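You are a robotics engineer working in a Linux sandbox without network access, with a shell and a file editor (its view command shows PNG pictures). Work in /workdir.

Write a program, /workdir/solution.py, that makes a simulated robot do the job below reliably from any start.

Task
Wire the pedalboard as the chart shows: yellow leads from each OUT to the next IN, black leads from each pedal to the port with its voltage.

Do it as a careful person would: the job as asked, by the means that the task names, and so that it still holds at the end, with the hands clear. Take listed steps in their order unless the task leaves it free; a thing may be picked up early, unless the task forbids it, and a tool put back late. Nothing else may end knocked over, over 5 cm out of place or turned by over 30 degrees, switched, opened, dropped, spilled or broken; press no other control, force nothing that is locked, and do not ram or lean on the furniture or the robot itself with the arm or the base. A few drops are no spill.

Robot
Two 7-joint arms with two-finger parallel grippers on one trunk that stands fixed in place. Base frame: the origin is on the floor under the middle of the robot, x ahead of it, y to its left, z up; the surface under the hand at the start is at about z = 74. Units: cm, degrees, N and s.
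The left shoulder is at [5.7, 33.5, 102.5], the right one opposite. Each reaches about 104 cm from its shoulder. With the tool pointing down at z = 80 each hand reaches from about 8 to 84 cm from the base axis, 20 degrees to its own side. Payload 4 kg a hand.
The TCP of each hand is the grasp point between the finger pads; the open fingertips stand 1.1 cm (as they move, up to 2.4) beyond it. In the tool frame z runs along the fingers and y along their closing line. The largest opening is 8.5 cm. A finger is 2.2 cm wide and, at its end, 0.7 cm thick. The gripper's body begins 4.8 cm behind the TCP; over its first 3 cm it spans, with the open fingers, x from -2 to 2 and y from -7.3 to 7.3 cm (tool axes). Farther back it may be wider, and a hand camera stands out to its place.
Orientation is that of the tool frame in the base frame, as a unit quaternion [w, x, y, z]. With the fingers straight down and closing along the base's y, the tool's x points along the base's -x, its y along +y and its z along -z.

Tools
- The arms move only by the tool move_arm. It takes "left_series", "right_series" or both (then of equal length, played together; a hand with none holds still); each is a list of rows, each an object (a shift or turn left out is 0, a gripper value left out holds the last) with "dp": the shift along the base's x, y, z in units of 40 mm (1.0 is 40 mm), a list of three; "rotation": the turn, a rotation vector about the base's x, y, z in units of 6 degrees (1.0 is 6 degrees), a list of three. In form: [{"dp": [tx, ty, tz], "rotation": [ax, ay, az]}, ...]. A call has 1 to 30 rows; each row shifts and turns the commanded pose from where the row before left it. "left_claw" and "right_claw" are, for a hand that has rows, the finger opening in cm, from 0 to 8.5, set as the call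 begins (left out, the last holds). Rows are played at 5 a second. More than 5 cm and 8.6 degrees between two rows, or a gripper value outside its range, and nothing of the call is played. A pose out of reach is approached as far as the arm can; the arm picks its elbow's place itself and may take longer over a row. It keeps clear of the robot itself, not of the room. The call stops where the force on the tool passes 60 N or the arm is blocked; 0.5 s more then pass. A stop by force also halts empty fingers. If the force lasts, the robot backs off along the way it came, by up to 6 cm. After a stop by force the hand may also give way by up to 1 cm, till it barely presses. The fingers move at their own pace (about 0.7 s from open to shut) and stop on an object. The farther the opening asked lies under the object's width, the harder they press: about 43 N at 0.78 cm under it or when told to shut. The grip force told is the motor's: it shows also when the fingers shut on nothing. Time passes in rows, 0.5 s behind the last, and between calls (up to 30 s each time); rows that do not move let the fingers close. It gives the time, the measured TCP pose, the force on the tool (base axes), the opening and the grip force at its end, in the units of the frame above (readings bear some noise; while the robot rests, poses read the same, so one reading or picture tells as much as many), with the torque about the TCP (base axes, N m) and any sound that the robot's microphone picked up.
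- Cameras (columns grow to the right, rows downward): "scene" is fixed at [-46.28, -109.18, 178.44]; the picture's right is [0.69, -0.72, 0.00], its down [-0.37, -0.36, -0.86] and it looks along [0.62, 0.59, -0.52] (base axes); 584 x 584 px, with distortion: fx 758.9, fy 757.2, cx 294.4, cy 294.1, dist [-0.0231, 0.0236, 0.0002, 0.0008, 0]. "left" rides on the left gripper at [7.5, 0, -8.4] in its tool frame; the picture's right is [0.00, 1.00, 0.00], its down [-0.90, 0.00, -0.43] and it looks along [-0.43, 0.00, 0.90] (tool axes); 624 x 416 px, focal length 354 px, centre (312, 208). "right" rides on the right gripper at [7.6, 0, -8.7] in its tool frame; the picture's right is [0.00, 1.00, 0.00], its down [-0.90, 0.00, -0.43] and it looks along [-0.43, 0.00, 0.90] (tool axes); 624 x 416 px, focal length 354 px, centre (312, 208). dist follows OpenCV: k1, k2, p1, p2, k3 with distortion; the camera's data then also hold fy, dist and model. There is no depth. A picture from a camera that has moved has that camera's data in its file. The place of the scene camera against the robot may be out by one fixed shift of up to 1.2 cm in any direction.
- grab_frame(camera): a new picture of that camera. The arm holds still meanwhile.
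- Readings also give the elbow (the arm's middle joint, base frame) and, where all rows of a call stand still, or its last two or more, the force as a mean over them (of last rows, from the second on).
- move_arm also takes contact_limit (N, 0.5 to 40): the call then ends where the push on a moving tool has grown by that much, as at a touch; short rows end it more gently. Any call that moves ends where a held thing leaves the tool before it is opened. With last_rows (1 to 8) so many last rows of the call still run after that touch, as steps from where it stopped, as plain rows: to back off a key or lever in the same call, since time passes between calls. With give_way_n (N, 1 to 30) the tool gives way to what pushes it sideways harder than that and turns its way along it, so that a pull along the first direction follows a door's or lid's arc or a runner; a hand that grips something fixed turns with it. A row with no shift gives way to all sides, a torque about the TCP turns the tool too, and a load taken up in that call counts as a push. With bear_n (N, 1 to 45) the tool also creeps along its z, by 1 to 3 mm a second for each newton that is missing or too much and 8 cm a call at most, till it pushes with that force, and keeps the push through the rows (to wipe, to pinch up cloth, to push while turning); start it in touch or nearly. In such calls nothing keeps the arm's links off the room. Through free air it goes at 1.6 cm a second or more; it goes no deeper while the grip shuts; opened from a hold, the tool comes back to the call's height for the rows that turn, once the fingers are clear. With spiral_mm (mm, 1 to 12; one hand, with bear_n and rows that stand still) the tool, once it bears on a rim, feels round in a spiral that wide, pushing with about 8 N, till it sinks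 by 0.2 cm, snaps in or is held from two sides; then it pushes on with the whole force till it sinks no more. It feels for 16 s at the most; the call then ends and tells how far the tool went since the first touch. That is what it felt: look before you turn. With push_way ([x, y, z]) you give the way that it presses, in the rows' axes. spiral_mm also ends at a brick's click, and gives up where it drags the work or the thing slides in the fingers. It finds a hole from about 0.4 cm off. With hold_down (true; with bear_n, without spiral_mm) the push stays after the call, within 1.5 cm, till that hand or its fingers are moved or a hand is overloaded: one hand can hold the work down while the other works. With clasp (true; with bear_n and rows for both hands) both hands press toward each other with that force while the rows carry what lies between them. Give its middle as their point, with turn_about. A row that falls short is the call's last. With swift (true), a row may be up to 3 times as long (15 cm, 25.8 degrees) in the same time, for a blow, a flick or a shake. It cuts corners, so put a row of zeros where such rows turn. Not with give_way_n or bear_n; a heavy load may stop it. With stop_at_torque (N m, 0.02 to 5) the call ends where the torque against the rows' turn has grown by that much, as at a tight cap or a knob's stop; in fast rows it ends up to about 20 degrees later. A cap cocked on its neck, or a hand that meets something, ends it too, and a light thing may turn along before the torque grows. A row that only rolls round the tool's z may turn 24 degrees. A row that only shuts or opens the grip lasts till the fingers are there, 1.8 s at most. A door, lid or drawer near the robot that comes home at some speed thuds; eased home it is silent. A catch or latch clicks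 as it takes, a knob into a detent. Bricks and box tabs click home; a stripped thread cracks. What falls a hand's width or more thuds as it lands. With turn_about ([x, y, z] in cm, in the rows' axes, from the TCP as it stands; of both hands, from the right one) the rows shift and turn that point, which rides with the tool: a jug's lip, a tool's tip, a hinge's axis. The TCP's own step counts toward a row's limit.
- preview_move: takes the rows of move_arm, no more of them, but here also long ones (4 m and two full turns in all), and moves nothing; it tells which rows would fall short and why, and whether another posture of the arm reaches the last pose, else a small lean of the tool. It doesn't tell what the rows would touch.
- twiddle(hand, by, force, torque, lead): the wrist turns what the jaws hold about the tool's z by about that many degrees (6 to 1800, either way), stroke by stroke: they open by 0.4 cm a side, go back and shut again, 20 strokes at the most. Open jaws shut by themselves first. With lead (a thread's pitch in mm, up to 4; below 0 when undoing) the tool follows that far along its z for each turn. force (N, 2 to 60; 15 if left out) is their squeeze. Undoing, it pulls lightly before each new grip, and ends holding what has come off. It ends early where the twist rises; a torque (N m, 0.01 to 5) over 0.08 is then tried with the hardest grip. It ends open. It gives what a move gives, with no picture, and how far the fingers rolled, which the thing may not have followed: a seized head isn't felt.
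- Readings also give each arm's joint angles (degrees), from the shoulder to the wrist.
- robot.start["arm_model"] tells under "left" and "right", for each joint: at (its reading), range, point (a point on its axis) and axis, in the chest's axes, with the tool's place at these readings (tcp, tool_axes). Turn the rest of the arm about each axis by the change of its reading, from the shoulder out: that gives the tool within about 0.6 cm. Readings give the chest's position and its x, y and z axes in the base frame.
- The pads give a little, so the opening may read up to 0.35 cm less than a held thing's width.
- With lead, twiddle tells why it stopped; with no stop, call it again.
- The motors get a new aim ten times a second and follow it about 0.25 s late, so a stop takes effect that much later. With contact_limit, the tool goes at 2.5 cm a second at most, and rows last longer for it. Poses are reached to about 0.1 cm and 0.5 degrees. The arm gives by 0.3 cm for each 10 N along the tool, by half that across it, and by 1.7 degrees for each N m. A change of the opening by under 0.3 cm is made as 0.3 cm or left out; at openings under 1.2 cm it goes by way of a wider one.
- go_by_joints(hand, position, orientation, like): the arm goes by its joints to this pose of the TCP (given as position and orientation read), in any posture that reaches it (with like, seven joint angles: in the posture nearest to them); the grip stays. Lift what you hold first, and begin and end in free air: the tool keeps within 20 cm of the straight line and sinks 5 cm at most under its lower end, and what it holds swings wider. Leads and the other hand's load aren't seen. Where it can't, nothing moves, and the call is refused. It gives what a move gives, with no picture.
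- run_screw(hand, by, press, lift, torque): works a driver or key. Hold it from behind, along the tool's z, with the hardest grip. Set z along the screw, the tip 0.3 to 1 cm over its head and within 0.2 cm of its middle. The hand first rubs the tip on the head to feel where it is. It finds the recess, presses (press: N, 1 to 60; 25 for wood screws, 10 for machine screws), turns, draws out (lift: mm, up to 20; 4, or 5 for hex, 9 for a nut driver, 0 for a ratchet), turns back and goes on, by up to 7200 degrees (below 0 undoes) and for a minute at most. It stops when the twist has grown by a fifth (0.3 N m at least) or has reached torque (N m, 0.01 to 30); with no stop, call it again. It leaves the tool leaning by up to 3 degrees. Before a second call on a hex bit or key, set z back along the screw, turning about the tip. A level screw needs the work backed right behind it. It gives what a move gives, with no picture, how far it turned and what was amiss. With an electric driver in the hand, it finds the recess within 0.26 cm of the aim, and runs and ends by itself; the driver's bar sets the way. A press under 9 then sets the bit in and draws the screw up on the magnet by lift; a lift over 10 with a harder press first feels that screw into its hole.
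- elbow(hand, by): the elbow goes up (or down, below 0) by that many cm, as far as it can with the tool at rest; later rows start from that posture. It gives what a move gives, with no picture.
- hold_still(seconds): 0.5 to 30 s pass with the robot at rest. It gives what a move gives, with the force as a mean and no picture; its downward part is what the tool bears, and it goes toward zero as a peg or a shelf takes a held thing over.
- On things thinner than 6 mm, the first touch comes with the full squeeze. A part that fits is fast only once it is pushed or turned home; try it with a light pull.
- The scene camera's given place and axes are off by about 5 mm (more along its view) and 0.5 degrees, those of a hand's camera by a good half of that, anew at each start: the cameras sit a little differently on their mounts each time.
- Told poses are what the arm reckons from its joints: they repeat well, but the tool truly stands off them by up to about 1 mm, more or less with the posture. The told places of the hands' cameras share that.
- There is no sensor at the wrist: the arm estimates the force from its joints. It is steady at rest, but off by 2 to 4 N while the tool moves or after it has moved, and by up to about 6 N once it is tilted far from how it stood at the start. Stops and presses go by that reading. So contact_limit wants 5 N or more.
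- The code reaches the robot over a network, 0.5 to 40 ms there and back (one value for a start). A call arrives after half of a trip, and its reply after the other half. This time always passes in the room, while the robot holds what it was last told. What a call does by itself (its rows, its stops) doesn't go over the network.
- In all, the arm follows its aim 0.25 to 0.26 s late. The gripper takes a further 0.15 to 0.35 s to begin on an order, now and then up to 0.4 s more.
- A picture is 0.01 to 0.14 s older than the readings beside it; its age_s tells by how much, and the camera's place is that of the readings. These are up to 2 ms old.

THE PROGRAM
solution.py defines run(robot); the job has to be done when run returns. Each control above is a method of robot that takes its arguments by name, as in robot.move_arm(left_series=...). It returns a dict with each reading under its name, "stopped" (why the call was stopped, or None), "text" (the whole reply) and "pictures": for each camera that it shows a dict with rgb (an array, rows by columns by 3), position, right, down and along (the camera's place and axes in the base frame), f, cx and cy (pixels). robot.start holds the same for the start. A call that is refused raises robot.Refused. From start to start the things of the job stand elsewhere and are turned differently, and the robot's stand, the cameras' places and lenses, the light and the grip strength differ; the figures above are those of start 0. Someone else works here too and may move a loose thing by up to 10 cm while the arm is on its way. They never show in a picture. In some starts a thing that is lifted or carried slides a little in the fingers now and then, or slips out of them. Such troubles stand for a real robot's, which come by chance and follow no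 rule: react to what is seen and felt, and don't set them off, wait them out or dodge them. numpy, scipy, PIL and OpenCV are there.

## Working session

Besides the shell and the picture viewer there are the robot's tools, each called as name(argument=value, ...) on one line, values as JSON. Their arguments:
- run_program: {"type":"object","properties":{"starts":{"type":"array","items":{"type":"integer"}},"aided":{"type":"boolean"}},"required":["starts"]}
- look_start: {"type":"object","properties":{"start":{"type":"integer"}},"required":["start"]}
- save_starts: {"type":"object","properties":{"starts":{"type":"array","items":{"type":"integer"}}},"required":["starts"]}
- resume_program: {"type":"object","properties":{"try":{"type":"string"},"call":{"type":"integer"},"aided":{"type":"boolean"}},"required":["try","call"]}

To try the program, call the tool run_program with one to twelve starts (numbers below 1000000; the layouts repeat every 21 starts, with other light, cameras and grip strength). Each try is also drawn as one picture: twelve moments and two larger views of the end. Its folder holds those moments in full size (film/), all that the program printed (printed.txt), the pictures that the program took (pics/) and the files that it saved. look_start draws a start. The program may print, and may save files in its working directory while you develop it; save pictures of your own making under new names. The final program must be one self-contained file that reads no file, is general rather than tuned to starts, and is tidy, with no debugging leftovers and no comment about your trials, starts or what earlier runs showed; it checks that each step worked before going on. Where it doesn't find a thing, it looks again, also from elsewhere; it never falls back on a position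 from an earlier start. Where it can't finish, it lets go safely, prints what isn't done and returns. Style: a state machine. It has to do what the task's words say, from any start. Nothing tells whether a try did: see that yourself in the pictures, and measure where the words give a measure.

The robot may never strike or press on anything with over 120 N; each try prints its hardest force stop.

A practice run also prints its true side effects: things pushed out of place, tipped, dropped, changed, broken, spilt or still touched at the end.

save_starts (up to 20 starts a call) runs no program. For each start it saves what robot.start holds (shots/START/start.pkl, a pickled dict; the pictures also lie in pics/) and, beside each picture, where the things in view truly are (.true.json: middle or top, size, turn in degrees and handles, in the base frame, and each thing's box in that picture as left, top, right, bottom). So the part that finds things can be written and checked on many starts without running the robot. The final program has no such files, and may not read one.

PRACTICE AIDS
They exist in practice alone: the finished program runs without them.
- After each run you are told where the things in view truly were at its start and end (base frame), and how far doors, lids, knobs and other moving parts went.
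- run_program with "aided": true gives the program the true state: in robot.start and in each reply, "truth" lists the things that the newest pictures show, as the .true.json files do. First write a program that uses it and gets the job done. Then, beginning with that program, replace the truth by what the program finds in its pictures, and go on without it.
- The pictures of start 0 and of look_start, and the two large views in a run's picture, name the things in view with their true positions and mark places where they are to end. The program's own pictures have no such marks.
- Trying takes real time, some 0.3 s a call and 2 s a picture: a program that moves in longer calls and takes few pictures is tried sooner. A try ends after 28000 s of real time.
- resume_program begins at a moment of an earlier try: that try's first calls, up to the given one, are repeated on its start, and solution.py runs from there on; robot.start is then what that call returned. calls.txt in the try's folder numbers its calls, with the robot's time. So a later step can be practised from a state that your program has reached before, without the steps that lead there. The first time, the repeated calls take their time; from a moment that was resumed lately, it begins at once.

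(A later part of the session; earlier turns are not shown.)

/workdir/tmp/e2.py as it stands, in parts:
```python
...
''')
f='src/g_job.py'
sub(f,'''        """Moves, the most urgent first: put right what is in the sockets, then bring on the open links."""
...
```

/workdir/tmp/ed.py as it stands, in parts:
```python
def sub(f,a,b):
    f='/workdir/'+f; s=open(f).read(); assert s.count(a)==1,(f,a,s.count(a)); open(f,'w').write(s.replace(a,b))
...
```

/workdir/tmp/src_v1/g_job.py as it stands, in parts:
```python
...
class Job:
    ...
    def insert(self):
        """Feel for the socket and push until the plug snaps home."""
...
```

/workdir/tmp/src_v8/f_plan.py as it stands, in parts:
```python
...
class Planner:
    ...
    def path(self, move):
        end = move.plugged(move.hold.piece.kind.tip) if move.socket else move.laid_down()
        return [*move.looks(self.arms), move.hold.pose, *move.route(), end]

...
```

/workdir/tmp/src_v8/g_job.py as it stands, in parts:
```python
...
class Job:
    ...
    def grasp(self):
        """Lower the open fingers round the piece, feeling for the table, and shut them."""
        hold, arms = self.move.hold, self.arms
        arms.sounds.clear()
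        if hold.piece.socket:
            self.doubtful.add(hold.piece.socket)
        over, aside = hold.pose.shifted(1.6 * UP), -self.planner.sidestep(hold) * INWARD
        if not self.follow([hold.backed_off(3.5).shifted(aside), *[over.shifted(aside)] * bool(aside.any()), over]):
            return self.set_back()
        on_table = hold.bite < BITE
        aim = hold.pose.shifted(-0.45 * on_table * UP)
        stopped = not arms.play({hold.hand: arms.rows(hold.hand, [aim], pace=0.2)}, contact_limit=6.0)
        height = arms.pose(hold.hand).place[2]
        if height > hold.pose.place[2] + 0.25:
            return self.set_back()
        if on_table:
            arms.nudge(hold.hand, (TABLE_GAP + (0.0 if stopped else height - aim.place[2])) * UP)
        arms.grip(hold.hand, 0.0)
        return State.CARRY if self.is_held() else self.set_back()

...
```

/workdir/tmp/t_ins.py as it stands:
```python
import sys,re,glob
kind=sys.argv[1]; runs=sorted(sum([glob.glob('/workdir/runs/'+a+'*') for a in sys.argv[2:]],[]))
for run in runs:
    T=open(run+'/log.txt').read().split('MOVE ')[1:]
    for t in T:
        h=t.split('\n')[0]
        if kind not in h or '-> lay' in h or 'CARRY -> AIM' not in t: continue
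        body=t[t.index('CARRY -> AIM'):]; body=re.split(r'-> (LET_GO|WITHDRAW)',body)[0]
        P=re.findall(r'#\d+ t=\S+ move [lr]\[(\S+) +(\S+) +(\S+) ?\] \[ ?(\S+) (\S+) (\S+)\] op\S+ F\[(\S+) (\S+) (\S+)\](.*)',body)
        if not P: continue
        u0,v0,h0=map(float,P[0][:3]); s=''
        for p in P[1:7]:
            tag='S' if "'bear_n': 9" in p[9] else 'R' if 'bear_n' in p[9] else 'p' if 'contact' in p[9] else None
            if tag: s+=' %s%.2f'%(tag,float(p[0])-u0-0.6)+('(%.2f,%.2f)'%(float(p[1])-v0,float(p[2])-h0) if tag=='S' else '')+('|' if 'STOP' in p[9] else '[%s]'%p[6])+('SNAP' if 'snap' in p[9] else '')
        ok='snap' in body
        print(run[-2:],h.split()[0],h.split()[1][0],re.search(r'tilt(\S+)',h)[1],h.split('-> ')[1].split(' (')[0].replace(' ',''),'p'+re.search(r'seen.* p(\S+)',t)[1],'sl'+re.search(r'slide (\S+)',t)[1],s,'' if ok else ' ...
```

run_program(starts=[168,189,174,170,176,178,180,181,183,185,187,169])

```text
start 168: the program ran to its end; ended at 1252 s after 680 calls; force stops 0; side effects: none; picture: runs/026_start168/film.png
truly, at the start (base frame, cm): patch lead middle [53.7, 21.0, 74.4]; patch plug middle [55.0, 38.3, 74.7], turned -4.0 degrees; patch plug middle [52.5, 3.7, 74.7], turned -4.0 degrees; patch lead middle [68.0, 26.3, 74.4]; patch plug middle [68.9, 43.6, 74.7], turned -3.0 degrees; patch plug middle [67.1, 8.9, 74.7], turned -3.0 degrees; patch lead middle [63.7, 23.3, 74.4]; patch plug middle [64.8, 40.6, 74.7], turned -4.0 degrees; patch plug middle [62.6, 6.0, 74.7], turned -4.0 degrees; power lead middle [67.6, -20.1, 74.3]; power plug middle [66.8, -1.7, 74.5], turned 0.0 degrees; power plug middle [65.9, -38.2, 74.6], turned -19.0 degrees; power lead middle [68.5, -35.3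, 74.3]; power plug middle [68.8, -16.8, 74.6], turned 1.0 degrees; power plug middle [68.2, -53.9, 74.5], turned -1.0 degrees; power lead middle [62.8, -23.7, 74.3]
truly, at the end (base frame, cm): patch lead middle [60.4, 18.1, 76.8]; patch plug middle [70.2, 20.3, 78.1], turned -90.0 degrees; patch plug middle [70.2, 14.5, 78.1], turned 90.0 degrees; patch lead middle [60.4, -22.5, 77.0]; patch plug middle [70.2, -19.3, 78.1], turned -90.0 degrees; patch plug middle [70.2, -26.6, 78.1], turned 90.0 degrees; patch lead middle [62.5, -2.3, 77.0]; patch plug middle [70.2, 8.3, 78.1], turned -90.0 degrees; patch plug middle [70.2, -13.1, 78.1], turned 90.0 degrees; power lead middle [59.6, -9.4, 76.4]; power plug middle [69.2, -2.4, 78.0], turned -91.0 degrees; power plug middle [69.2, -16.2, 78.0], turned 91.0 degrees; power lead middle [60.2, 2.4, 76.8]; power plug middle [69.2, 11.4, 78.1], turned -86.0 degrees; power plug middle [69.2, -6.2, 78.0], turned 84.0 degrees; power lead middle [60.8, 12.7, 77.1]
moves 23 setbacks 0 plugged 12 open 0 sim 1252 wall 1934

start 189: the program ran to its end; ended at 1331 s after 715 calls; force stops 0; side effects: none; picture: runs/026_start189/film.png
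truly, at the start (base frame, cm): patch lead middle [53.7, 21.0, 74.4]; patch plug middle [55.0, 38.3, 74.7], turned -4.0 degrees; patch plug middle [52.5, 3.7, 74.7], turned -4.0 degrees; patch lead middle [68.0, 26.3, 74.4]; patch plug middle [68.9, 43.6, 74.7], turned -3.0 degrees; patch plug middle [67.1, 8.9, 74.7], turned -3.0 degrees; patch lead middle [63.7, 23.3, 74.4]; patch plug middle [64.8, 40.6, 74.7], turned -4.0 degrees; patch plug middle [62.6, 6.0, 74.7], turned -4.0 degrees; power lead middle [67.6, -20.1, 74.3]; power plug middle [66.8, -1.7, 74.5], turned 0.0 degrees; power plug middle [65.9, -38.2, 74.6], turned -19.0 degrees; power lead middle [68.5, -35.3, 74.3]; power plug middle [68.8, -16.8, 74.6], turned 1.0 degrees; power plug middle [68.2, -53.9, 74.5], turned -1.0 degrees; power lead middle [62.8, -23.7, 74.3]
truly, at the end (base frame, cm): patch lead middle [60.4, 18.0, 76.8]; patch plug middle [70.2, 20.3, 78.1], turned -90.0 degrees; patch plug middle [70.2, 14.5, 78.1], turned 90.0 degrees; patch lead middle [60.4, -22.5, 77.0]; patch plug middle [70.2, -19.3, 78.1], turned -90.0 degrees; patch plug middle [70.2, -26.6, 78.1], turned 90.0 degrees; patch lead middle [62.5, -2.3, 77.0]; patch plug middle [70.2, 8.3, 78.1], turned -90.0 degrees; patch plug middle [70.2, -13.1, 78.1], turned 89.0 degrees; power lead middle [59.7, -9.3, 76.1]; power plug middle [69.2, -2.4, 78.1], turned -90.0 degrees; power plug middle [69.2, -16.2, 78.0], turned 90.0 degrees; power lead middle [60.3, 2.3, 76.8]; power plug middle [69.2, 11.4, 78.1], turned -87.0 degrees; power plug middle [69.2, -6.2, 78.1], turned 88.0 degrees; power lead middle [60.8, 12.7, 77.1]
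moves 22 setbacks 0 plugged 12 open 0 sim 1331 wall 1993

start 174: the program ran to its end; ended at 1372 s after 727 calls; force stops 0; side effects: none; picture: runs/026_start174/film.png
truly, at the start (base frame, cm): patch lead middle [26.6, 51.4, 74.4]; patch plug middle [14.7, 64.0, 74.7], turned 43.0 degrees; patch plug middle [38.5, 38.8, 74.7], turned 43.0 degrees; patch lead middle [33.6, 50.6, 74.4]; patch plug middle [21.5, 63.0, 74.7], turned 44.0 degrees; patch plug middle [45.8, 38.2, 74.7], turned 44.0 degrees; patch lead middle [37.0, 59.1, 74.4]; patch plug middle [24.4, 71.1, 74.7], turned 46.0 degrees; patch plug middle [49.5, 47.1, 74.7], turned 46.0 degrees; power lead middle [73.2, 17.9, 74.3]; power plug middle [60.3, 31.3, 74.6], turned 44.0 degrees; power plug middle [86.0, 4.5, 74.6], turned 44.0 degrees; power lead middle [57.9, 18.5, 74.3]; power plug middle [46.4, 33.1, 74.6], turned 39.0 degrees; power plug middle [69.9, 4.3, 74.6], turned 44.0 degrees; power lead middle [60.5, 16.6, 74.4]
truly, at the end (base frame, cm): patch lead middle [33.5, 51.9, 76.8]; patch plug middle [38.9, 60.5, 78.1], turned -45.0 degrees; patch plug middle [43.0, 56.4, 78.1], turned 135.0 degrees; patch lead middle [49.4, 39.0, 77.1]; patch plug middle [47.4, 52.0, 78.1], turned -45.0 degrees; patch plug middle [62.5, 36.9, 78.1], turned 135.0 degrees; patch lead middle [62.2, 23.2, 77.0]; patch plug middle [66.9, 32.5, 78.1], turned -45.0 degrees; patch plug middle [72.0, 27.3, 78.1], turned 136.0 degrees; power lead middle [52.0, 32.3, 76.3]; power plug middle [54.2, 43.7, 78.0], turned -45.0 degrees; power plug middle [64.0, 33.9, 78.0], turned 136.0 degrees; power lead middle [37.8, 48.1, 77.1]; power plug middle [36.0, 61.9, 78.1], turned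 -43.0 degrees; power plug middle [51.5, 46.4, 78.1], turned 135.0 degrees; power lead middle [44.3, 40.5, 76.7]
moves 26 setbacks 2 plugged 12 open 0 sim 1372 wall 1870

start 170: the program ran to its end; ended at 991 s after 574 calls; force stops 0; side effects: none; picture: runs/026_start170/film.png
truly, at the start (base frame, cm): patch lead middle [55.0, 19.5, 74.4]; patch plug middle [54.3, 36.8, 74.7], turned 3.0 degrees; patch plug middle [55.8, 2.1, 74.7], turned 3.0 degrees; patch lead middle [67.2, 11.8, 74.4]; patch plug middle [66.7, 29.1, 74.7], turned 2.0 degrees; patch plug middle [67.7, -5.5, 74.7], turned 2.0 degrees; patch lead middle [64.2, 22.7, 74.4]; patch plug middle [63.4, 40.0, 74.7], turned 3.0 degrees; patch plug middle [65.0, 5.4, 74.7], turned 3.0 degrees; power lead middle [54.7, -26.7, 74.3]; power plug middle [55.1, -8.1, 74.6], turned -1.0 degrees; power plug middle [54.3, -45.3, 74.6], turned -1.0 degrees; power lead middle [61.8, -33.4, 74.3]; power plug middle [65.2, -15.1, 74.6], turned -10.0 degrees; power plug middle [58.2, -51.6, 74.5], turned -11.0 degrees; power lead middle [66.0, -25.8, 74.3]
truly, at the end (base frame, cm): patch lead middle [60.4, 18.1, 76.7]; patch plug middle [70.2, 20.3, 78.1], turned -90.0 degrees; patch plug middle [70.2, 14.5, 78.1], turned 90.0 degrees; patch lead middle [60.4, -22.5, 77.0]; patch plug middle [70.2, -19.3, 78.1], turned -90.0 degrees; patch plug middle [70.2, -26.6, 78.1], turned 90.0 degrees; patch lead middle [62.4, -2.3, 77.1]; patch plug middle [70.2, 8.3, 78.1], turned -90.0 degrees; patch plug middle [70.2, -13.1, 78.1], turned 90.0 degrees; power lead middle [60.8, 12.7, 77.1]; power plug middle [69.2, 23.4, 78.1], turned -90.0 degrees; power plug middle [69.2,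 1.4, 78.1], turned 90.0 degrees; power lead middle [59.6, -9.3, 76.5]; power plug middle [69.2, -2.4, 78.1], turned -90.0 degrees; power plug middle [69.2, -16.2, 78.1], turned 90.0 degrees; power lead middle [60.0, 2.9, 76.8]
moves 21 setbacks 0 plugged 12 open 0 sim 990 wall 1423

start 176: the program ran to its end; ended at 1439 s after 781 calls; force stops 0; side effects: none; picture: runs/026_start176/film.png
truly, at the start (base frame, cm): patch lead middle [55.9, 8.5, 74.4]; patch plug middle [56.0, 25.9, 74.7], turned 0.0 degrees; patch plug middle [55.9, -8.8, 74.7], turned 0.0 degrees; patch lead middle [69.8, 15.3, 74.4]; patch plug middle [73.7, 32.2, 74.7], turned -14.0 degrees; patch plug middle [67.3, -1.9, 74.7], turned -5.0 degrees; patch lead middle [63.5, 8.1, 74.4]; patch plug middle [63.4, 25.5, 74.7], turned 0.0 degrees; patch plug middle [63.6, -9.2, 74.7], turned 0.0 degrees; power lead middle [64.5, -43.6, 74.3]; power plug middle [60.9, -25.3, 74.6], turned 11.0 degrees; power plug middle [68.1, -61.8, 74.6], turned 11.0 degrees; power lead middle [67.1, -33.6, 74.3]; power plug middle [66.6, -15.0, 74.6], turned 1.0 degrees; power plug middle [67.5, -52.1, 74.6], turned 0.0 degrees; power lead middle [60.8, -35.6, 74.3]
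truly, at the end (base frame, cm): patch lead middle [60.4, 8.0, 76.8]; patch plug middle [70.2, 10.3, 78.1], turned -90.0 degrees; patch plug middle [70.2, 4.5, 78.1], turned 90.0 degrees; patch lead middle [60.4, -32.6, 77.0]; patch plug middle [70.2, -29.3, 78.1], turned -90.0 degrees; patch plug middle [70.2, -36.6, 78.1], turned 91.0 degrees; patch lead middle [62.4, -12.3, 77.1]; patch plug middle [70.2, -1.7, 78.1], turned -90.0 degrees; patch plug middle [70.2, -23.1, 78.1], turned 90.0 degrees; power lead middle [59.6, -18.8, 76.5]; power plug middle [69.2, -12.4, 78.0], turned -90.0 degrees; power plug middle [69.2, -26.2, 78.1], turned 90.0 degrees; power lead middle [60.0, -7.7, 76.7]; power plug middle [69.2, 1.4, 78.1], turned -90.0 degrees; power plug middle [69.2, -16.2, 78.1], turned 90.0 degrees; power lead middle [60.8, 2.6, 77.1]
moves 27 setbacks 2 plugged 12 open 0 sim 1439 wall 2191

start 178: the program ran to its end; ended at 1209 s after 646 calls; force stops 0; side effects: none; picture: runs/026_start178/film.png
truly, at the start (base frame, cm): patch lead middle [67.6, 17.7, 74.4]; patch plug middle [67.8, 35.0, 74.7], turned -1.0 degrees; patch plug middle [67.4, 0.3, 74.7], turned -1.0 degrees; patch lead middle [58.8, 17.0, 74.4]; patch plug middle [59.7, 34.4, 74.7], turned -3.0 degrees; patch plug middle [57.9, -0.3, 74.7], turned -3.0 degrees; patch lead middle [62.6, 18.7, 74.4]; patch plug middle [63.2, 36.0, 74.7], turned -2.0 degrees; patch plug middle [61.9, 1.3, 74.7], turned -2.0 degrees; power lead middle [59.6, -35.8, 74.3]; power plug middle [61.9, -17.4, 74.5], turned -4.0 degrees; power plug middle [58.6, -54.4, 74.5], turned 2.0 degrees; power lead middle [55.2, -28.4, 74.5]; power plug middle [60.4, -10.6, 74.5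], turned -16.0 degrees; power plug middle [51.0, -46.5, 74.5], turned -14.0 degrees; power lead middle [66.1, -32.4, 74.3]
truly, at the end (base frame, cm): patch lead middle [60.4, 18.1, 76.7]; patch plug middle [70.2, 20.3, 78.1], turned -90.0 degrees; patch plug middle [70.2, 14.5, 78.1], turned 90.0 degrees; patch lead middle [60.4, -22.5, 77.0]; patch plug middle [70.2, -19.3, 78.1], turned -90.0 degrees; patch plug middle [70.2, -26.6, 78.1], turned 90.0 degrees; patch lead middle [62.4, -2.3, 77.2]; patch plug middle [70.2, 8.3, 78.1], turned -90.0 degrees; patch plug middle [70.2, -13.1, 78.1], turned 90.0 degrees; power lead middle [60.8, 12.7, 77.1]; power plug middle [69.2, 23.4, 78.1], turned -90.0 degrees; power plug middle [69.2, 1.4, 78.1], turned 90.0 degrees; power lead middle [60.0, 2.8, 76.8]; power plug middle [69.2, 11.4, 78.0], turned -91.0 degrees; power plug middle [69.2, -6.2, 78.1], turned 90.0 degrees; power lead middle [60.0, -10.1, 76.2]
moves 24 setbacks 1 plugged 12 open 0 sim 1208 wall 1746

start 180: the program ran to its end; ended at 1054 s after 607 calls; force stops 0; side effects: none; picture: runs/026_start180/film.png
truly, at the start (base frame, cm): patch lead middle [52.7, 15.1, 74.4]; patch plug middle [52.2, 32.4, 74.7], turned 2.0 degrees; patch plug middle [53.2, -2.2, 74.7], turned 2.0 degrees; patch lead middle [69.2, 19.4, 74.4]; patch plug middle [71.1, 36.6, 74.7], turned -6.0 degrees; patch plug middle [67.3, 2.1, 74.7], turned -6.0 degrees; patch lead middle [63.9, 12.2, 74.4]; patch plug middle [66.2, 29.4, 74.7], turned -8.0 degrees; patch plug middle [61.6, -5.0, 74.7], turned -8.0 degrees; power lead middle [54.5, -31.7, 74.3]; power plug middle [54.7, -13.2, 74.6], turned 0.0 degrees; power plug middle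 [54.4, -50.3, 74.6], turned 0.0 degrees; power lead middle [63.7, -34.4, 74.3]; power plug middle [67.2, -16.2, 74.5], turned -1.0 degrees; power plug middle [59.5, -52.5, 74.5], turned -3.0 degrees; power lead middle [62.7, -31.7, 74.3]
truly, at the end (base frame, cm): patch lead middle [60.4, 13.0, 76.6]; patch plug middle [70.2, 15.3, 78.1], turned -90.0 degrees; patch plug middle [70.2, 9.5, 78.1], turned 90.0 degrees; patch lead middle [60.4, -27.6, 77.0]; patch plug middle [70.2, -24.3, 78.1], turned -90.0 degrees; patch plug middle [70.2, -31.6, 78.1], turned 90.0 degrees; patch lead middle [62.7, -7.2, 76.8]; patch plug middle [70.2, 3.3, 78.1], turned -90.0 degrees; patch plug middle [70.2, -18.1, 78.1], turned 90.0 degrees; power lead middle [60.9, 7.8, 76.9]; power plug middle [69.2, 18.4, 78.0], turned -90.0 degrees; power plug middle [69.2, -3.6, 78.1], turned 90.0 degrees; power lead middle [59.7, -14.2, 76.2]; power plug middle [69.2, -7.4, 78.1], turned -90.0 degrees; power plug middle [69.2, -21.2, 78.1], turned 90.0 degrees; power lead middle [60.2, -2.5, 76.2]
moves 22 setbacks 0 plugged 12 open 0 sim 1054 wall 1617

start 181: the program ran to its end; ended at 1108 s after 642 calls; force stops 0; side effects: none; picture: runs/026_start181/film.png
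truly, at the start (base frame, cm): patch lead middle [54.4, 14.4, 74.4]; patch plug middle [54.5, 31.8, 74.7], turned 0.0 degrees; patch plug middle [54.3, -2.9, 74.7], turned 0.0 degrees; patch lead middle [68.3, 16.9, 74.4]; patch plug middle [68.4, 34.3, 74.7], turned 0.0 degrees; patch plug middle [68.2, -0.4, 74.7], turned 0.0 degrees; patch lead middle [61.1, 15.6, 74.4]; patch plug middle [60.3, 32.9, 74.7], turned 2.0 degrees; patch plug middle [61.8, -1.8, 74.7], turned 2.0 degrees; power lead middle [54.2, -29.7, 74.3]; power plug middle [54.8, -11.2, 74.6], turned -2.0 degrees; power plug middle [53.6, -48.3, 74.6], turned -2.0 degrees; power lead middle [62.3, -40.0, 74.3]; power plug middle [58.1, -21.9, 74.6], turned 13.0 degrees; power plug middle [66.4, -58.1, 74.6], turned 13.0 degrees; power lead middle [63.2, -25.8, 74.3]
truly, at the end (base frame, cm): patch lead middle [60.4, 13.1, 76.7]; patch plug middle [70.2, 15.3, 78.1], turned -90.0 degrees; patch plug middle [70.2, 9.5, 78.1], turned 90.0 degrees; patch lead middle [60.4, -29.3, 77.5]; patch plug middle [70.2, -24.3, 78.1], turned 90.0 degrees; patch plug middle [70.2, -31.6, 78.1], turned -89.0 degrees; patch lead middle [62.5, -7.3, 77.0]; patch plug middle [70.2, 3.3, 78.1], turned -90.0 degrees; patch plug middle [70.2, -18.1, 78.1], turned 90.0 degrees; power lead middle [60.8, 7.7, 77.1]; power plug middle [69.2, 18.4, 78.1], turned -90.0 degrees; power plug middle [69.2, -3.6, 78.1], turned 90.0 degrees; power lead middle [60.0, -2.6, 76.6]; power plug middle [69.2, 6.4, 78.0], turned -89.0 degrees; power plug middle [69.2, -11.2, 78.1], turned 90.0 degrees; power lead middle [59.6, -14.0, 76.3]
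moves 23 setbacks 1 plugged 12 open 0 sim 1108 wall 1600

start 183: the program ran to its end; ended at 1087 s after 609 calls; force stops 0; side effects: none; picture: runs/026_start183/film.png
truly, at the start (base frame, cm): patch lead middle [68.5, 12.3, 74.4]; patch plug middle [66.9, 29.5, 74.7], turned 4.0 degrees; patch plug middle [70.0, -5.0, 74.7], turned 3.0 degrees; patch lead middle [57.0, 6.0, 74.4]; patch plug middle [54.3, 23.1, 74.7], turned 9.0 degrees; patch plug middle [59.7, -11.2, 74.7], turned 9.0 degrees; patch lead middle [66.3, 1.5, 74.4]; patch plug middle [69.1, 18.6, 74.7], turned -12.0 degrees; patch plug middle [64.3, -15.8, 74.7], turned -5.0 degrees; power lead middle [57.8, -50.4, 74.3]; power plug middle [56.8, -31.8, 74.6], turned 3.0 degrees; power plug middle [58.7, -68.9, 74.6], turned 3.0 degrees; power lead middle [58.6, -39.9, 74.3]; power plug middle [57.2, -21.4, 74.6], turned 4.0 degrees; power plug middle [60.0, -58.4, 74.6], turned 4.0 degrees; power lead middle [66.1, -33.5, 74.3]
truly, at the end (base frame, cm): patch lead middle [62.5, -17.2, 77.0]; patch plug middle [70.2, -6.7, 78.1], turned -90.0 degrees; patch plug middle [70.2, -28.1, 78.1], turned 90.0 degrees; patch lead middle [60.4, 3.1, 76.7]; patch plug middle [70.2, 5.3, 78.1], turned -90.0 degrees; patch plug middle [70.2, -0.5, 78.1], turned 90.0 degrees; patch lead middle [60.4, -37.5, 77.0]; patch plug middle [70.2, -34.3, 78.1], turned -90.0 degrees; patch plug middle [70.2, -41.6, 78.1], turned 90.0 degrees; power lead middle [60.8, -2.5, 77.0]; power plug middle [69.2, 8.4, 78.0], turned -90.0 degrees; power plug middle [69.2, -13.6, 78.1], turned 90.0 degrees; power lead middle [60.0, -11.9, 76.7]; power plug middle [69.2, -3.6, 78.0], turned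 -90.0 degrees; power plug middle [69.2, -21.2, 78.1], turned 90.0 degrees; power lead middle [59.5, -24.4, 76.4]
moves 21 setbacks 1 plugged 12 open 0 sim 1087 wall 1666

start 185: the program ran to its end; ended at 1195 s after 688 calls; force stops 0; side effects: none; picture: runs/026_start185/film.png
truly, at the start (base frame, cm): patch lead middle [53.9, 12.9, 74.4]; patch plug middle [55.3, 30.2, 74.7], turned -4.0 degrees; patch plug middle [52.5, -4.4, 74.7], turned -4.0 degrees; patch lead middle [69.3, 16.3, 74.4]; patch plug middle [71.1, 33.5, 74.7], turned -6.0 degrees; patch plug middle [67.5, -1.0, 74.7], turned -6.0 degrees; patch lead middle [62.1, 12.8, 74.4]; patch plug middle [63.3, 30.1, 74.7], turned -4.0 degrees; patch plug middle [60.9, -4.5, 74.7], turned -4.0 degrees; power lead middle [55.0, -25.0, 74.3]; power plug middle [57.4, -6.5, 74.6], turned -7.0 degrees; power plug middle [52.6, -43.4, 74.6], turned -7.0 degrees; power lead middle [59.2, -34.4, 74.3]; power plug middle [59.0, -15.9, 74.6], turned 1.0 degrees; power plug middle [59.4, -53.0, 74.6], turned 1.0 degrees; power lead middle [67.4, -29.3, 74.3]
truly, at the end (base frame, cm): patch lead middle [60.4, 13.0, 76.6]; patch plug middle [70.2, 15.3, 78.1], turned -90.0 degrees; patch plug middle [70.2, 9.5, 78.1], turned 90.0 degrees; patch lead middle [60.3, -28.2, 77.4]; patch plug middle [70.2, -24.3, 78.1], turned 88.0 degrees; patch plug middle [70.2, -31.6, 78.1], turned 86.0 degrees; patch lead middle [62.4, -7.3, 77.1]; patch plug middle [70.2, 3.3, 78.1], turned -90.0 degrees; patch plug middle [70.2, -18.1, 78.1], turned 90.0 degrees; power lead middle [60.0, -1.9, 76.7]; power plug middle [69.2, 6.4, 78.0], turned -90.0 degrees; power plug middle [69.2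, -11.2, 78.0], turned 90.0 degrees; power lead middle [60.8, 7.8, 77.0]; power plug middle [69.2, 18.4, 78.0], turned -90.0 degrees; power plug middle [69.2, -3.6, 78.1], turned 90.0 degrees; power lead middle [59.6, -14.0, 76.4]
moves 25 setbacks 2 plugged 12 open 0 sim 1195 wall 1689

start 187: the program ran to its end; ended at 1107 s after 626 calls; force stops 0; side effects: none; picture: runs/026_start187/film.png
truly, at the start (base frame, cm): patch lead middle [62.2, 12.7, 74.4]; patch plug middle [58.3, 29.5, 74.7], turned 8.0 degrees; patch plug middle [66.3, -4.1, 74.7], turned 10.0 degrees; patch lead middle [56.4, 1.9, 74.4]; patch plug middle [57.1, 19.2, 74.7], turned -2.0 degrees; patch plug middle [55.7, -15.5, 74.7], turned -2.0 degrees; patch lead middle [61.5, 3.8, 74.5]; patch plug middle [66.3, 20.1, 74.7], turned -25.0 degrees; patch plug middle [61.2, -13.5, 74.7], turned 6.0 degrees; power lead middle [54.4, -45.8, 74.3]; power plug middle [54.5, -27.2, 74.6], turned 0.0 degrees; power plug middle [54.2, -64.4, 74.6], turned 0.0 degrees; power lead middle [67.6, -43.5, 74.3]; power plug middle [67.2, -25.0, 74.6], turned 1.0 degrees; power plug middle [67.9, -62.1, 74.6], turned 1.0 degrees; power lead middle [60.6, -45.3, 74.3]
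truly, at the end (base frame, cm): patch lead middle [60.4, 3.1, 76.7]; patch plug middle [70.2, 5.3, 78.1], turned -90.0 degrees; patch plug middle [70.2, -0.5, 78.1], turned 90.0 degrees; patch lead middle [60.4, -37.5, 77.0]; patch plug middle [70.2, -34.3, 78.1], turned -90.0 degrees; patch plug middle [70.2, -41.6, 78.1], turned 90.0 degrees; patch lead middle [62.5, -17.3, 77.0]; patch plug middle [70.2, -6.7, 78.1], turned -90.0 degrees; patch plug middle [70.2, -28.1, 78.1], turned 90.0 degrees; power lead middle [60.8, -2.3, 76.9]; power plug middle [69.2, 8.4, 78.0], turned -89.0 degrees; power plug middle [69.2, -13.6, 78.0], turned 90.0 degrees; power lead middle [59.5, -24.5, 76.6]; power plug middle [69.2, -17.4, 78.1], turned -91.0 degrees; power plug middle [69.2, -31.2, 78.0], turned 95.0 degrees; power lead middle [60.0, -12.0, 76.7]
moves 23 setbacks 1 plugged 12 open 0 sim 1107 wall 1587

start 169: the program ran to its end; ended at 1096 s after 615 calls; force stops 0; side effects: none; picture: runs/026_start169/film.png
truly, at the start (base frame, cm): patch lead middle [68.3, 5.5, 74.4]; patch plug middle [69.2, 22.9, 74.7], turned -3.0 degrees; patch plug middle [66.9, -11.7, 74.7], turned -8.0 degrees; patch lead middle [64.5, 16.8, 74.8]; patch plug middle [67.3, 33.8, 74.7], turned -15.0 degrees; patch plug middle [64.9, -0.6, 74.7], turned 7.0 degrees; patch lead middle [59.4, 15.2, 74.4]; patch plug middle [57.1, 32.4, 74.7], turned 8.0 degrees; patch plug middle [61.7, -2.0, 74.7], turned 8.0 degrees; power lead middle [60.8, -38.5, 74.3]; power plug middle [65.4, -20.5, 74.5], turned -15.0 degrees; power plug middle [54.8, -56.1, 74.5], turned -21.0 degrees; power lead middle [58.7, -29.2, 74.5]; power plug middle [56.5, -10.9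, 74.5], turned 3.0 degrees; power plug middle [61.7, -47.5, 74.6], turned 6.0 degrees; power lead middle [57.3, -29.8, 74.3]
truly, at the end (base frame, cm): patch lead middle [60.2, -28.6, 77.5]; patch plug middle [70.2, -24.3, 78.1], turned 90.0 degrees; patch plug middle [70.2, -31.6, 78.1], turned -90.0 degrees; patch lead middle [60.4, 13.1, 76.8]; patch plug middle [70.2, 15.3, 78.1], turned -90.0 degrees; patch plug middle [70.2, 9.5, 78.1], turned 90.0 degrees; patch lead middle [62.5, -7.3, 77.0]; patch plug middle [70.2, 3.3, 78.1], turned -90.0 degrees; patch plug middle [70.2, -18.1, 78.1], turned 90.0 degrees; power lead middle [60.0, -2.3, 76.7]; power plug middle [69.2, 6.4, 78.0], turned -90.0 degrees; power plug middle [69.2, -11.2, 78.1], turned 90.0 degrees; power lead middle [60.8, 7.8, 77.1]; power plug middle [69.2, 18.4, 78.1], turned -90.0 degrees; power plug middle [69.2, -3.6, 78.1], turned 90.0 degrees; power lead middle [59.7, -13.9, 76.1]
moves 21 setbacks 1 plugged 12 open 0 sim 1096 wall 1600
```

```bash
cd /workdir; cp -r src tmp/src_v9; python3 tmp/br.py $(ls runs | grep 026_); python3 tmp/t_ins.py black 026_ | grep -c .; python3 tmp/t_ins.py black 026_ | grep FAIL;  python3 tmp/t_ins.py yellow 026_ | grep FAIL
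```

```text
== 026_start168
1 rB(-7,-41,y-88)t-34>(-15,-54,y-98) | 2 rB(-5,-37,y-111)t-24>(-10,-54,y-97) | 3 rY(-4,11,y-93)R>(-9,-59,y-92) | 4 lY(-8,8,y-93)t28>greenIN | 5 lY(-15,12,y82)t12>blueOUT ? | 6 lY(-18,6,y-94)t12>blueIN ? | 7 lY(-16,39,y89)t12>redOUT | 8 rB(-10,-17,y82)>(-16,-5,y93) | 9 lB(-16,-5,y91)t12>red9V | 10 lB(-15,-4,y-88)t12>grey9V | 11 rB(-3,-53,y-90)>H(-15,-41,y-90) | 12 lB(-13,-4,y87)t12>blue12V | 13 rB(-14,-16,y-117)t12>grey12V | 14 rB(-5,-17,y69)R>(-16,-9,y99) | 15 rB(-17,-9,y95)t12>grey18V | 16 rY(-9,-52,y-86)>(-16,-56,y-101) | 17 rY(-11,-24,y78)R>(-15,-21,y86) | 18 rY(-17,-54,y-95)>(-10,-59,y-82) | 19 rB(-11,-32,y-93)t12>green18V | 20 rY(-15,-27,y96)t20>greenOUT rock | 21 rY(-16,-41,y-91)t20>brownIN
== 026_start169
1 rB(-16,-50,y-111)>(-16,-54,y-105) | 2 rB(-16,-42,y-88)>(-13,-59,y-93) | 3 rY(-4,-5,y-97)R>(-7,-59,y-92) ? | 4 rY(-9,5,y-83)t12>greenIN ? | 5 lY(-4,39,y73)>(-10,52,y96) | 6 lY(-17,12,y92)t12>blueOUT | 7 lY(-6,20,y-86)t12>blueIN rock rock rock !SEAT ? | 8 lY@(-2,16,y0)t12>blueIN | 9 lY(-16,39,y89)t12>redOUT | 10 lB(-14,-5,y94)>(-16,25,y95) | 11 lB(-16,26,y93)t6>red9V | 12 rB(-13,-5,y-83)t12>grey9V | 13 rB(-6,-18,y74)t20>blue12V | 14 rY(-10,-43,y-87)R>(-7,-59,y-82) | 15 rB(-13,-18,y-93)t12>grey12V | 16 rB(-17,-19,y105)t12>grey18V | 17 rB(-15,-30,y-90)t12>green18V | 18 rY(-13,-27,y104)t20>greenOUT rock | 19 rY(-14,-43,y-82)t20>brownIN rock
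== 026_start170
1 rB(-13,-50,y-101)>(-16,-58,y-104) | 2 rB(-1,-44,y-71)>(-7,-54,y-89) | 3 rY(-3,-3,y-88)R>(-12,-58,y-93) | 4 rY(-8,3,y-86)t6>greenIN | 5 lY(-16,38,y93)>(-7,53,y80) | 6 lY(-12,13,y76)t12>blueOUT | 7 lY(-12,21,y-99)t12>blueIN rock | 8 lY(-15,40,y83)t12>redOUT | 9 lB(-16,-6,y90)t6>red9V | 10 lB(-15,-4,y-87)t12>grey9V | 11 rB(-8,-17,y95)t20>blue12V | 12 rBc(-11,-12,y-77)t-12>(-14,-13,y-100) | 13 rB(-15,-17,y-97)t12>grey12V | 14 rB(-8,-18,y86)t12>grey18V | 15 rY(-12,-51,y-89)>(-7,-60,y-85) | 16 rYc(-12,-38,y90)>(-7,-35,y90) | 17 rB(-13,-32,y-97)t12>green18V | 18 rY(-10,-25,y108)t20>greenOUT | 19 rY(-15,-41,y-86)t20>brownIN
== 026_start174
1 lB(-7,-43,y-91)t-44T>(-13,-46,y-101) | 2 lYc(-3,40,y-94)>(-8,36,y-94) | 3 lYc(-5,18,y-73)t24>(-9,-38,y-91) | 4 lY(-11,10,y-91)t12>greenIN rock rock rock !SEAT | 5 lY@(-2,-4,y0)t12>greenIN | 6 lY(-15,48,y89)>(-9,60,y80) | 7 lY(-14,21,y84)t12>blueOUT spi rock | 8 lY(-15,29,y-102)t12>blueIN rock rock rock !SEAT | 9 lY@(-2,24,y0)t12>blueIN | 10 lY(-15,48,y87)t12>redOUT spi | 11 lB(-14,5,y84)t12>red9V | 12 lB(-13,-30,y-90)t-34T>(-16,-43,y-92) | 13 lB(-13,1,y-96)t12>grey9V | 14 lB(-14,-6,y87)t12>blue12V | 15 lB(-14,-9,y-90)t12>grey12V | 16 lY(-8,-14,y89)R>(-12,-10,y89) | 17 lYc(-13,-34,y-87)t24>(-14,-39,y-94) | 18 lB(-6,-10,y84)>(-9,-9,y85) | 19 lB(-9,-9,y83)t12>grey18V | 20 lY(-12,-15,y89)R>(-16,-15,y92) | 21 lB(-11,-23,y-85)t12>green18V | 22 lYc(-16,-19,y98)>(-12,-18,y85) | 23 lY(-12,-13,y87)t20>greenOUT rock | 24 lY(-17,-33,y-93)t20>brownIN rock
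== 026_start176
1 rB(-8,-43,y-84)>(-15,-57,y-94) ? | 2 rB(-3,-50,y-79)>(-10,-59,y-91) | 3 rB(-3,-41,y-90)t12T>(-12,-53,y-100) | 4 rY(-3,10,y-95)R>(-7,-59,y-93) | 5 rY(-7,3,y-90)t12>greenIN !CARRY | 6 rY(-7,3,y-90)t20>greenIN rock | 7 lY(-15,36,y91)>(-7,52,y81) | 8 lY(-10,13,y77)t12>blueOUT | 9 lY(-11,20,y-96)t12>blueIN rock | 10 lY(-15,40,y85)t12>redOUT | 11 rB(-12,-20,y86)t28>red9V !WITHDRAW | 12 lB(-18,24,y72)t12>red9V | 13 rB(-15,-4,y-89)t12>grey9V | 14 rB(-5,-16,y81)R>(-16,-9,y97) | 15 rB(-17,-9,y103)t12>blue12V ? | 16 rY(-10,-36,y-87)R>(-7,-56,y-88) ? | 17 rY(-7,-56,y-84)>(-15,-59,y-94) | 18 rYc(-14,-32,y78)>(-15,-37,y91) ? | 19 rY(-15,-30,y97)>(-16,-23,y96) | 20 rBc(-11,-24,y85)>(-8,-25,y85) | 21 rB(-12,-19,y-89)t12>grey12V | 22 rB(-9,-17,y102)t12>grey18V | 23 rB(-12,-31,y-84)t12>green18V | 24 rY(-16,-23,y94)t20>greenOUT | 25 rY(-19,-41,y-97)t20>brownIN rock
== 026_start178
1 rB(-10,-9,y74)>(-7,1,y74) | 2 rB(-18,-35,y-105)>(-16,-56,y-97) | 3 rB(-6,-49,y-94)>(-9,-53,y-98) | 4 rY(-13,3,y-93)>(-7,-58,y-89) | 5 rY(-9,4,y-93)t6>greenIN | 6 lY(-3,36,y89)>(-13,53,y102) | 7 lY(-15,13,y85)t12>blueOUT | 8 lY(-7,21,y-79)t12>blueIN | 9 lY(-17,40,y94)t12>redOUT | 10 rB(-9,-16,y90)>(-12,11,y90) | 11 lB(-12,11,y92)t6>red9V | 12 lB(-13,-4,y-82)t12>grey9V | 13 rY(-13,-13,y104)>(-7,-16,y93) | 14 rB(-12,-20,y85)t28>blue12V | 15 rB(-16,-15,y-88)t12>grey12V | 16 rY(-6,-48,y-89)R>(-13,-55,y-99) | 17 rB(-9,-53,y-100)>H(-15,-43,y-90) | 18 rB(-15,-6,y89)t12>grey18V | 19 rB(-15,-29,y-100)t12>green18V !WITHDRAW | 20 rB(-16,-30,y-116)t20>green18V | 21 rY(-8,-23,y80)t20>greenOUT rock | 22 rY(-18,-40,y-97)t20>brownIN rock
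== 026_start180
1 rB(-11,-46,y-93)>(-14,-54,y-103) | 2 rB(-6,-43,y-94)>(-8,-54,y-87) | 3 rY(-3,10,y-96)R>(-12,-58,y-93) | 4 rY(-9,3,y-98)t12>greenIN | 5 lY(-14,13,y84)t12>blueOUT rock | 6 lY(-18,6,y-88)t12>blueIN | 7 lY(-19,39,y97)t12>redOUT | 8 lB(-16,-6,y90)>(-16,0,y90) | 9 lB(-16,1,y88)t12>red9V | 10 rB(-15,-4,y-88)t12>grey9V | 11 rB(-9,-17,y95)t20>blue12V | 12 rB(-9,-18,y-82)R>(-15,-18,y-100) | 13 rBc(-14,-9,y-102)>(-8,-9,y-85) | 14 rB(-11,-17,y-94)R>(-8,-18,y-85) | 15 rB(-8,-17,y-77)t12>grey12V | 16 rB(-12,-12,y84)t12>grey18V | 17 rYc(-12,-40,y102)>(-16,-40,y102) | 18 rB(-10,-31,y-86)t12>green18V | 19 rY(-13,-26,y73)t20>greenOUT rock | 20 rY(-17,-41,y-93)t20>brownIN
== 026_start181
1 rB(-9,-38,y-96)t-34>(-12,-54,y-97) | 2 lYc(-3,27,y-81)t-44T>(-8,21,y-81) | 3 lYc(-5,8,y-75)t12>(-14,-12,y-97) | 4 rY(-15,-19,y-98)R>(-16,-59,y-94) | 5 rY(-11,0,y-89)t12>greenIN | 6 lY(-16,37,y90)>(-16,52,y90) | 7 lY(-14,13,y86)t12>blueOUT rock | 8 lY(-17,20,y-92)t12>blueIN rock | 9 lY(-19,39,y100)t12>redOUT rock | 10 lB(-16,-5,y88)t6>red9V | 11 rB(-17,-4,y-93)t12>grey9V !WITHDRAW | 12 lB(-5,-1,y-65)t12>grey9V | 13 rB(-13,-16,y97)t20>blue12V | 14 rY(-15,-46,y-87)>(-16,-59,y-98) | 15 rB(-11,-19,y-86)t12>grey12V | 16 rB(-7,-17,y88)t12>grey18V | 17 rYc(-12,-35,y70)>(-14,-33,y85) | 18 rB(-9,-32,y-84)t12>green18V | 19 rY(-14,-24,y82)t20>greenOUT rock ? | 20 rYc(-18,-34,y-102)>(-14,-39,y-102) | 21 rY(-16,-43,y-98)t20>brownIN
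== 026_start183
1 rB(-7,-36,y-96)t-12>(-16,-54,y-104) !LOOK ? | 2 rB(-7,-36,y-96)R>(-9,-54,y-96) | 3 rY(-6,2,y-95)>(-10,-59,y-93) | 4 rB(-11,-42,y-86)R>(-15,-59,y-92) | 5 rY(-9,12,y99)t12>blueOUT rock | 6 lY(-16,38,y99)>(-9,51,y85) | 7 rY(-7,-14,y-61)t28>greenIN rock | 8 lY(-12,18,y-96)t12>blueIN rock | 9 lY(-15,40,y84)t12>redOUT | 10 rB(-14,-16,y94)t20>red9V | 11 rB(-16,-38,y-88)>(-16,-51,y-95) | 12 rB(-13,-6,y-90)t12>grey9V | 13 rB(-13,-14,y84)t12>blue12V | 14 rB(-15,-16,y-89)t12>grey12V | 15 rB(-7,-17,y97)t12>grey18V | 16 rY(-5,-24,y67)t-34T>(-13,-23,y94) | 17 rB(-8,-33,y-82)t12>green18V | 18 rY(-13,-22,y94)t20>greenOUT | 19 rY(-17,-41,y-92)t20>brownIN
== 026_start185
1 rB(-11,-46,y-90)>(-13,-55,y-92) | 2 rB(-3,-41,y-89)T>(-9,-55,y-96) | 3 rB(-18,-36,y-97)>(-18,-55,y-94) | 4 rY(-3,7,y-96)R>(-12,-58,y-94) | 5 rY(-10,3,y-94)t12>greenIN | 6 lYc(-15,9,y84)>(-11,11,y94) | 7 lY(-12,13,y78)t12>blueOUT rock | 8 lY(-18,4,y-94)t12>blueIN rock rock rock !SEAT | 9 lY@(-3,16,y0)t12>blueIN rock | 10 lY(-16,39,y82)t12>redOUT rock | 11 rB(-12,-18,y89)>(-13,10,y90) | 12 lB(-14,10,y88)t12>red9V !WITHDRAW | 13 lB(-16,27,y73)t6>red9V | 14 rB(-15,-4,y-86)t12>grey9V | 15 rB(-15,-18,y87)t20>blue12V | 16 rB(-16,-15,y-92)t12>grey12V | 17 rB(-5,-18,y83)R>(-7,-16,y87) | 18 rB(-7,-15,y85)t12>grey18V | 19 rYc(-12,-36,y79)>(-16,-35,y79) | 20 rB(-9,-31,y-83)t12>green18V | 21 rY(-13,-25,y69)t20>greenOUT rock | 22 rYc(-19,-35,y-99)>(-11,-40,y-94) | 23 rY(-13,-42,y-83)t20>brownIN
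== 026_start187
1 rB(-11,-48,y-93)>(-13,-55,y-95) | 2 rB(-3,-46,y-89)T>(-9,-55,y-97) | 3 rY(-15,2,y-92)t12>(-7,-59,y-88) | 4 rY(-8,-2,y-85)t12>greenIN | 5 lY(-12,41,y94)>(-10,52,y92) | 6 lYc(-9,9,y74)>(-13,10,y98) | 7 rY(-13,13,y84)t12>blueOUT | 8 lY(-10,19,y-93)t12>blueIN spi | 9 lY(-16,40,y87)t12>redOUT | 10 rB(-16,-11,y90)t20>red9V | 11 rB(-16,-4,y-89)t12>grey9V | 12 rB(-10,-18,y85)t12>blue12V | 13 rB(-15,-17,y-89)t12>grey12V | 14 rB(-4,-18,y83)R>(-7,-17,y88) | 15 rB(-7,-17,y85)t12>grey18V !WITHDRAW | 16 rY(-8,-51,y-83)t12>(-7,-59,y-86) | 17 rB(-16,-1,y80)t20>grey18V | 18 rY(-12,-27,y93)R>(-16,-29,y107) | 19 rB(-10,-32,y-82)t12>green18V | 20 rY(-17,-29,y108)t20>greenOUT rock | 21 rY(-16,-42,y-86)t20>brownIN rock
== 026_start189
1 rB(-7,-42,y-87)t-34>(-15,-56,y-97) | 2 rB(-5,-38,y-110)t-24>(-10,-55,y-97) ? | 3 rY(-4,11,y-93)R>(-9,-59,y-92) | 4 lY(-8,8,y-94)t28>greenIN rock ? | 5 lY(-14,11,y80)t12>blueOUT rock ? | 6 lY(-18,5,y-94)t12>blueIN rock ? | 7 lY(-16,39,y90)t12>redOUT | 8 rB(-10,-20,y82)>(-16,-5,y92) ? | 9 lB(-16,-5,y91)t12>red9V ? | 10 lB(-15,-5,y-88)t12>grey9V ? | 11 rB(-3,-54,y-89)>H(-15,-40,y-90) | 12 lB(-13,-3,y85)t12>blue12V | 13 rB(-14,-17,y-115)t12>grey12V | 14 rB(-4,-18,y56)t28>grey18V | 15 rY(-9,-54,y-82)>(-7,-61,y-87) ? | 16 rYc(-11,-37,y91)>(-13,-41,y105) ? | 17 rY(-15,-32,y108)>(-16,-25,y105) | 18 rB(-11,-33,y-97)t12>green18V | 19 rY(-17,-25,y106)t20>greenOUT | 20 rY(-15,-43,y-87)t20>brownIN
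77
76 11 r 28 red9V p0 sl-0.04  p1.01[-16] FAIL
78 19 r 12 green18V p0 sl0.16  p0.20| FAIL
81 11 r 12 grey9V p0 sl-0.12  p1.31| FAIL
85 12 l 12 red9V p0 sl0.00  p0.52| FAIL
87 15 r 12 grey18V p0 sl0.12  p0.61| FAIL
69 7 l 12 blueIN p0 sl0.24  p1.29[-4] p2.05[-6] p2.32| R2.49[-15] FAIL
74 4 l 12 greenIN p0 sl0.08  p1.03[-8] p1.68| p1.88| R2.09[-15] p3.66[-26] FAIL
74 8 l 12 blueIN p0 sl0.16  p1.08[-7] p1.14| R1.77[-6] p2.13| R2.52[-15] FAIL
85 8 l 12 blueIN p0 sl0.20  p1.12[-7] p1.74[-13] p1.95| R2.22[-15] FAIL
```

View /workdir/runs/026_start168/film.png

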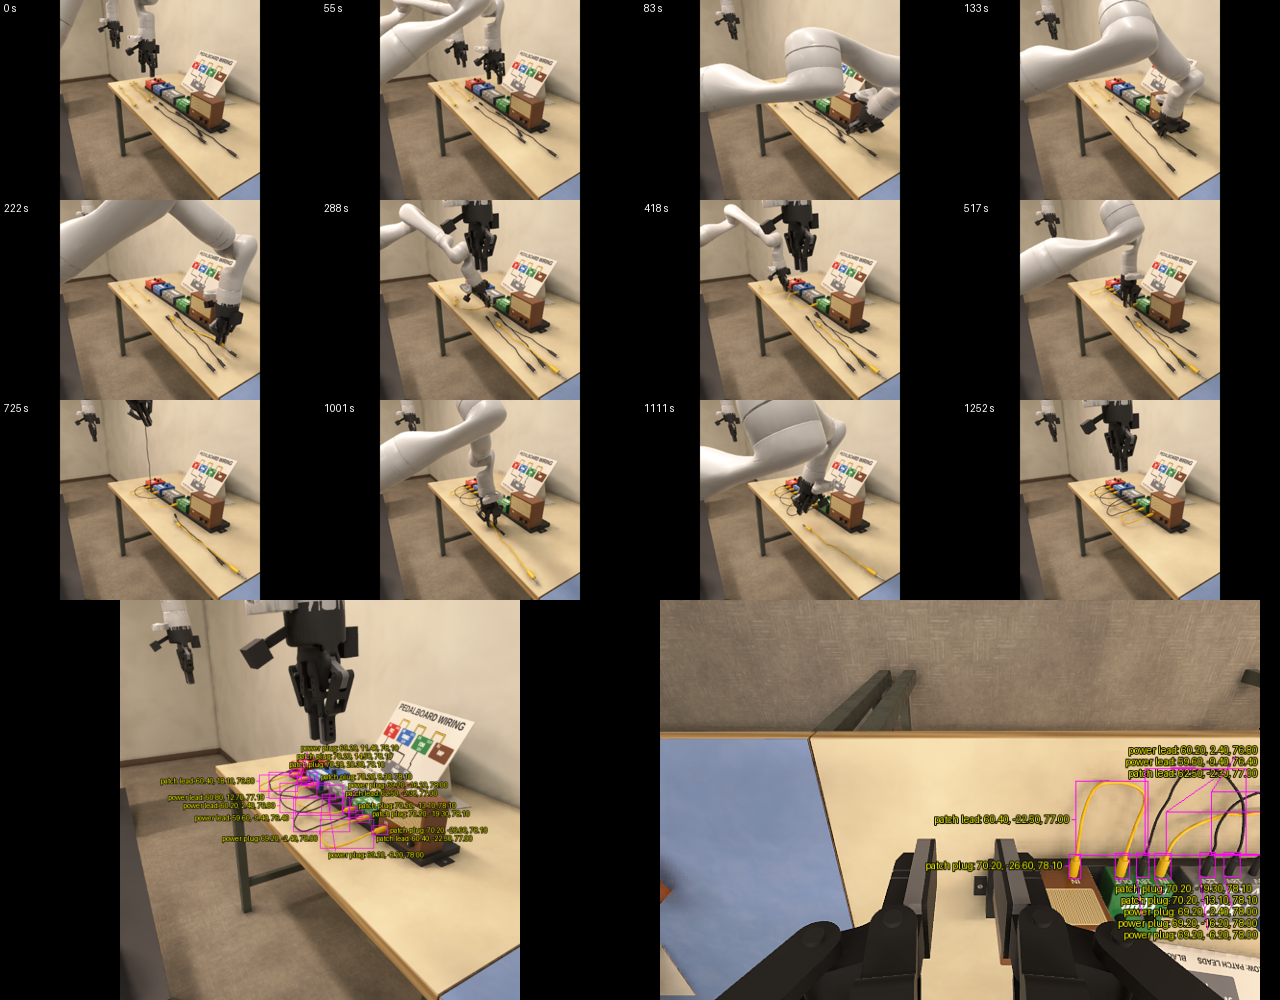

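```bash
cd /workdir; python3 - <<'E'
import sys; sys.path.insert(0,'tmp')
from ed import *
sub('src/g_job.py','''        arms.sounds.clear()
        if hold.piece.socket:
''','''        arms.sounds.clear()
        self.last_down[hold.hand] = hold.pose
        if hold.piece.socket:
''')
print([21*(1000+37*i)+l for i,l in enumerate([3,4,5,7,9,11,14,16,18,20,0,6])])
E
python3 dev/build.py dev/spy.py; python3 -c "import solution"; df -h /workdir | tail -1; du -sh runs
```

```text
[21003, 21781, 22559, 23338, 24117, 24896, 25676, 26455, 27234, 28013, 28770, 29553]
/dev/vda        252G   22G   60G  27% /
20G	runs
```

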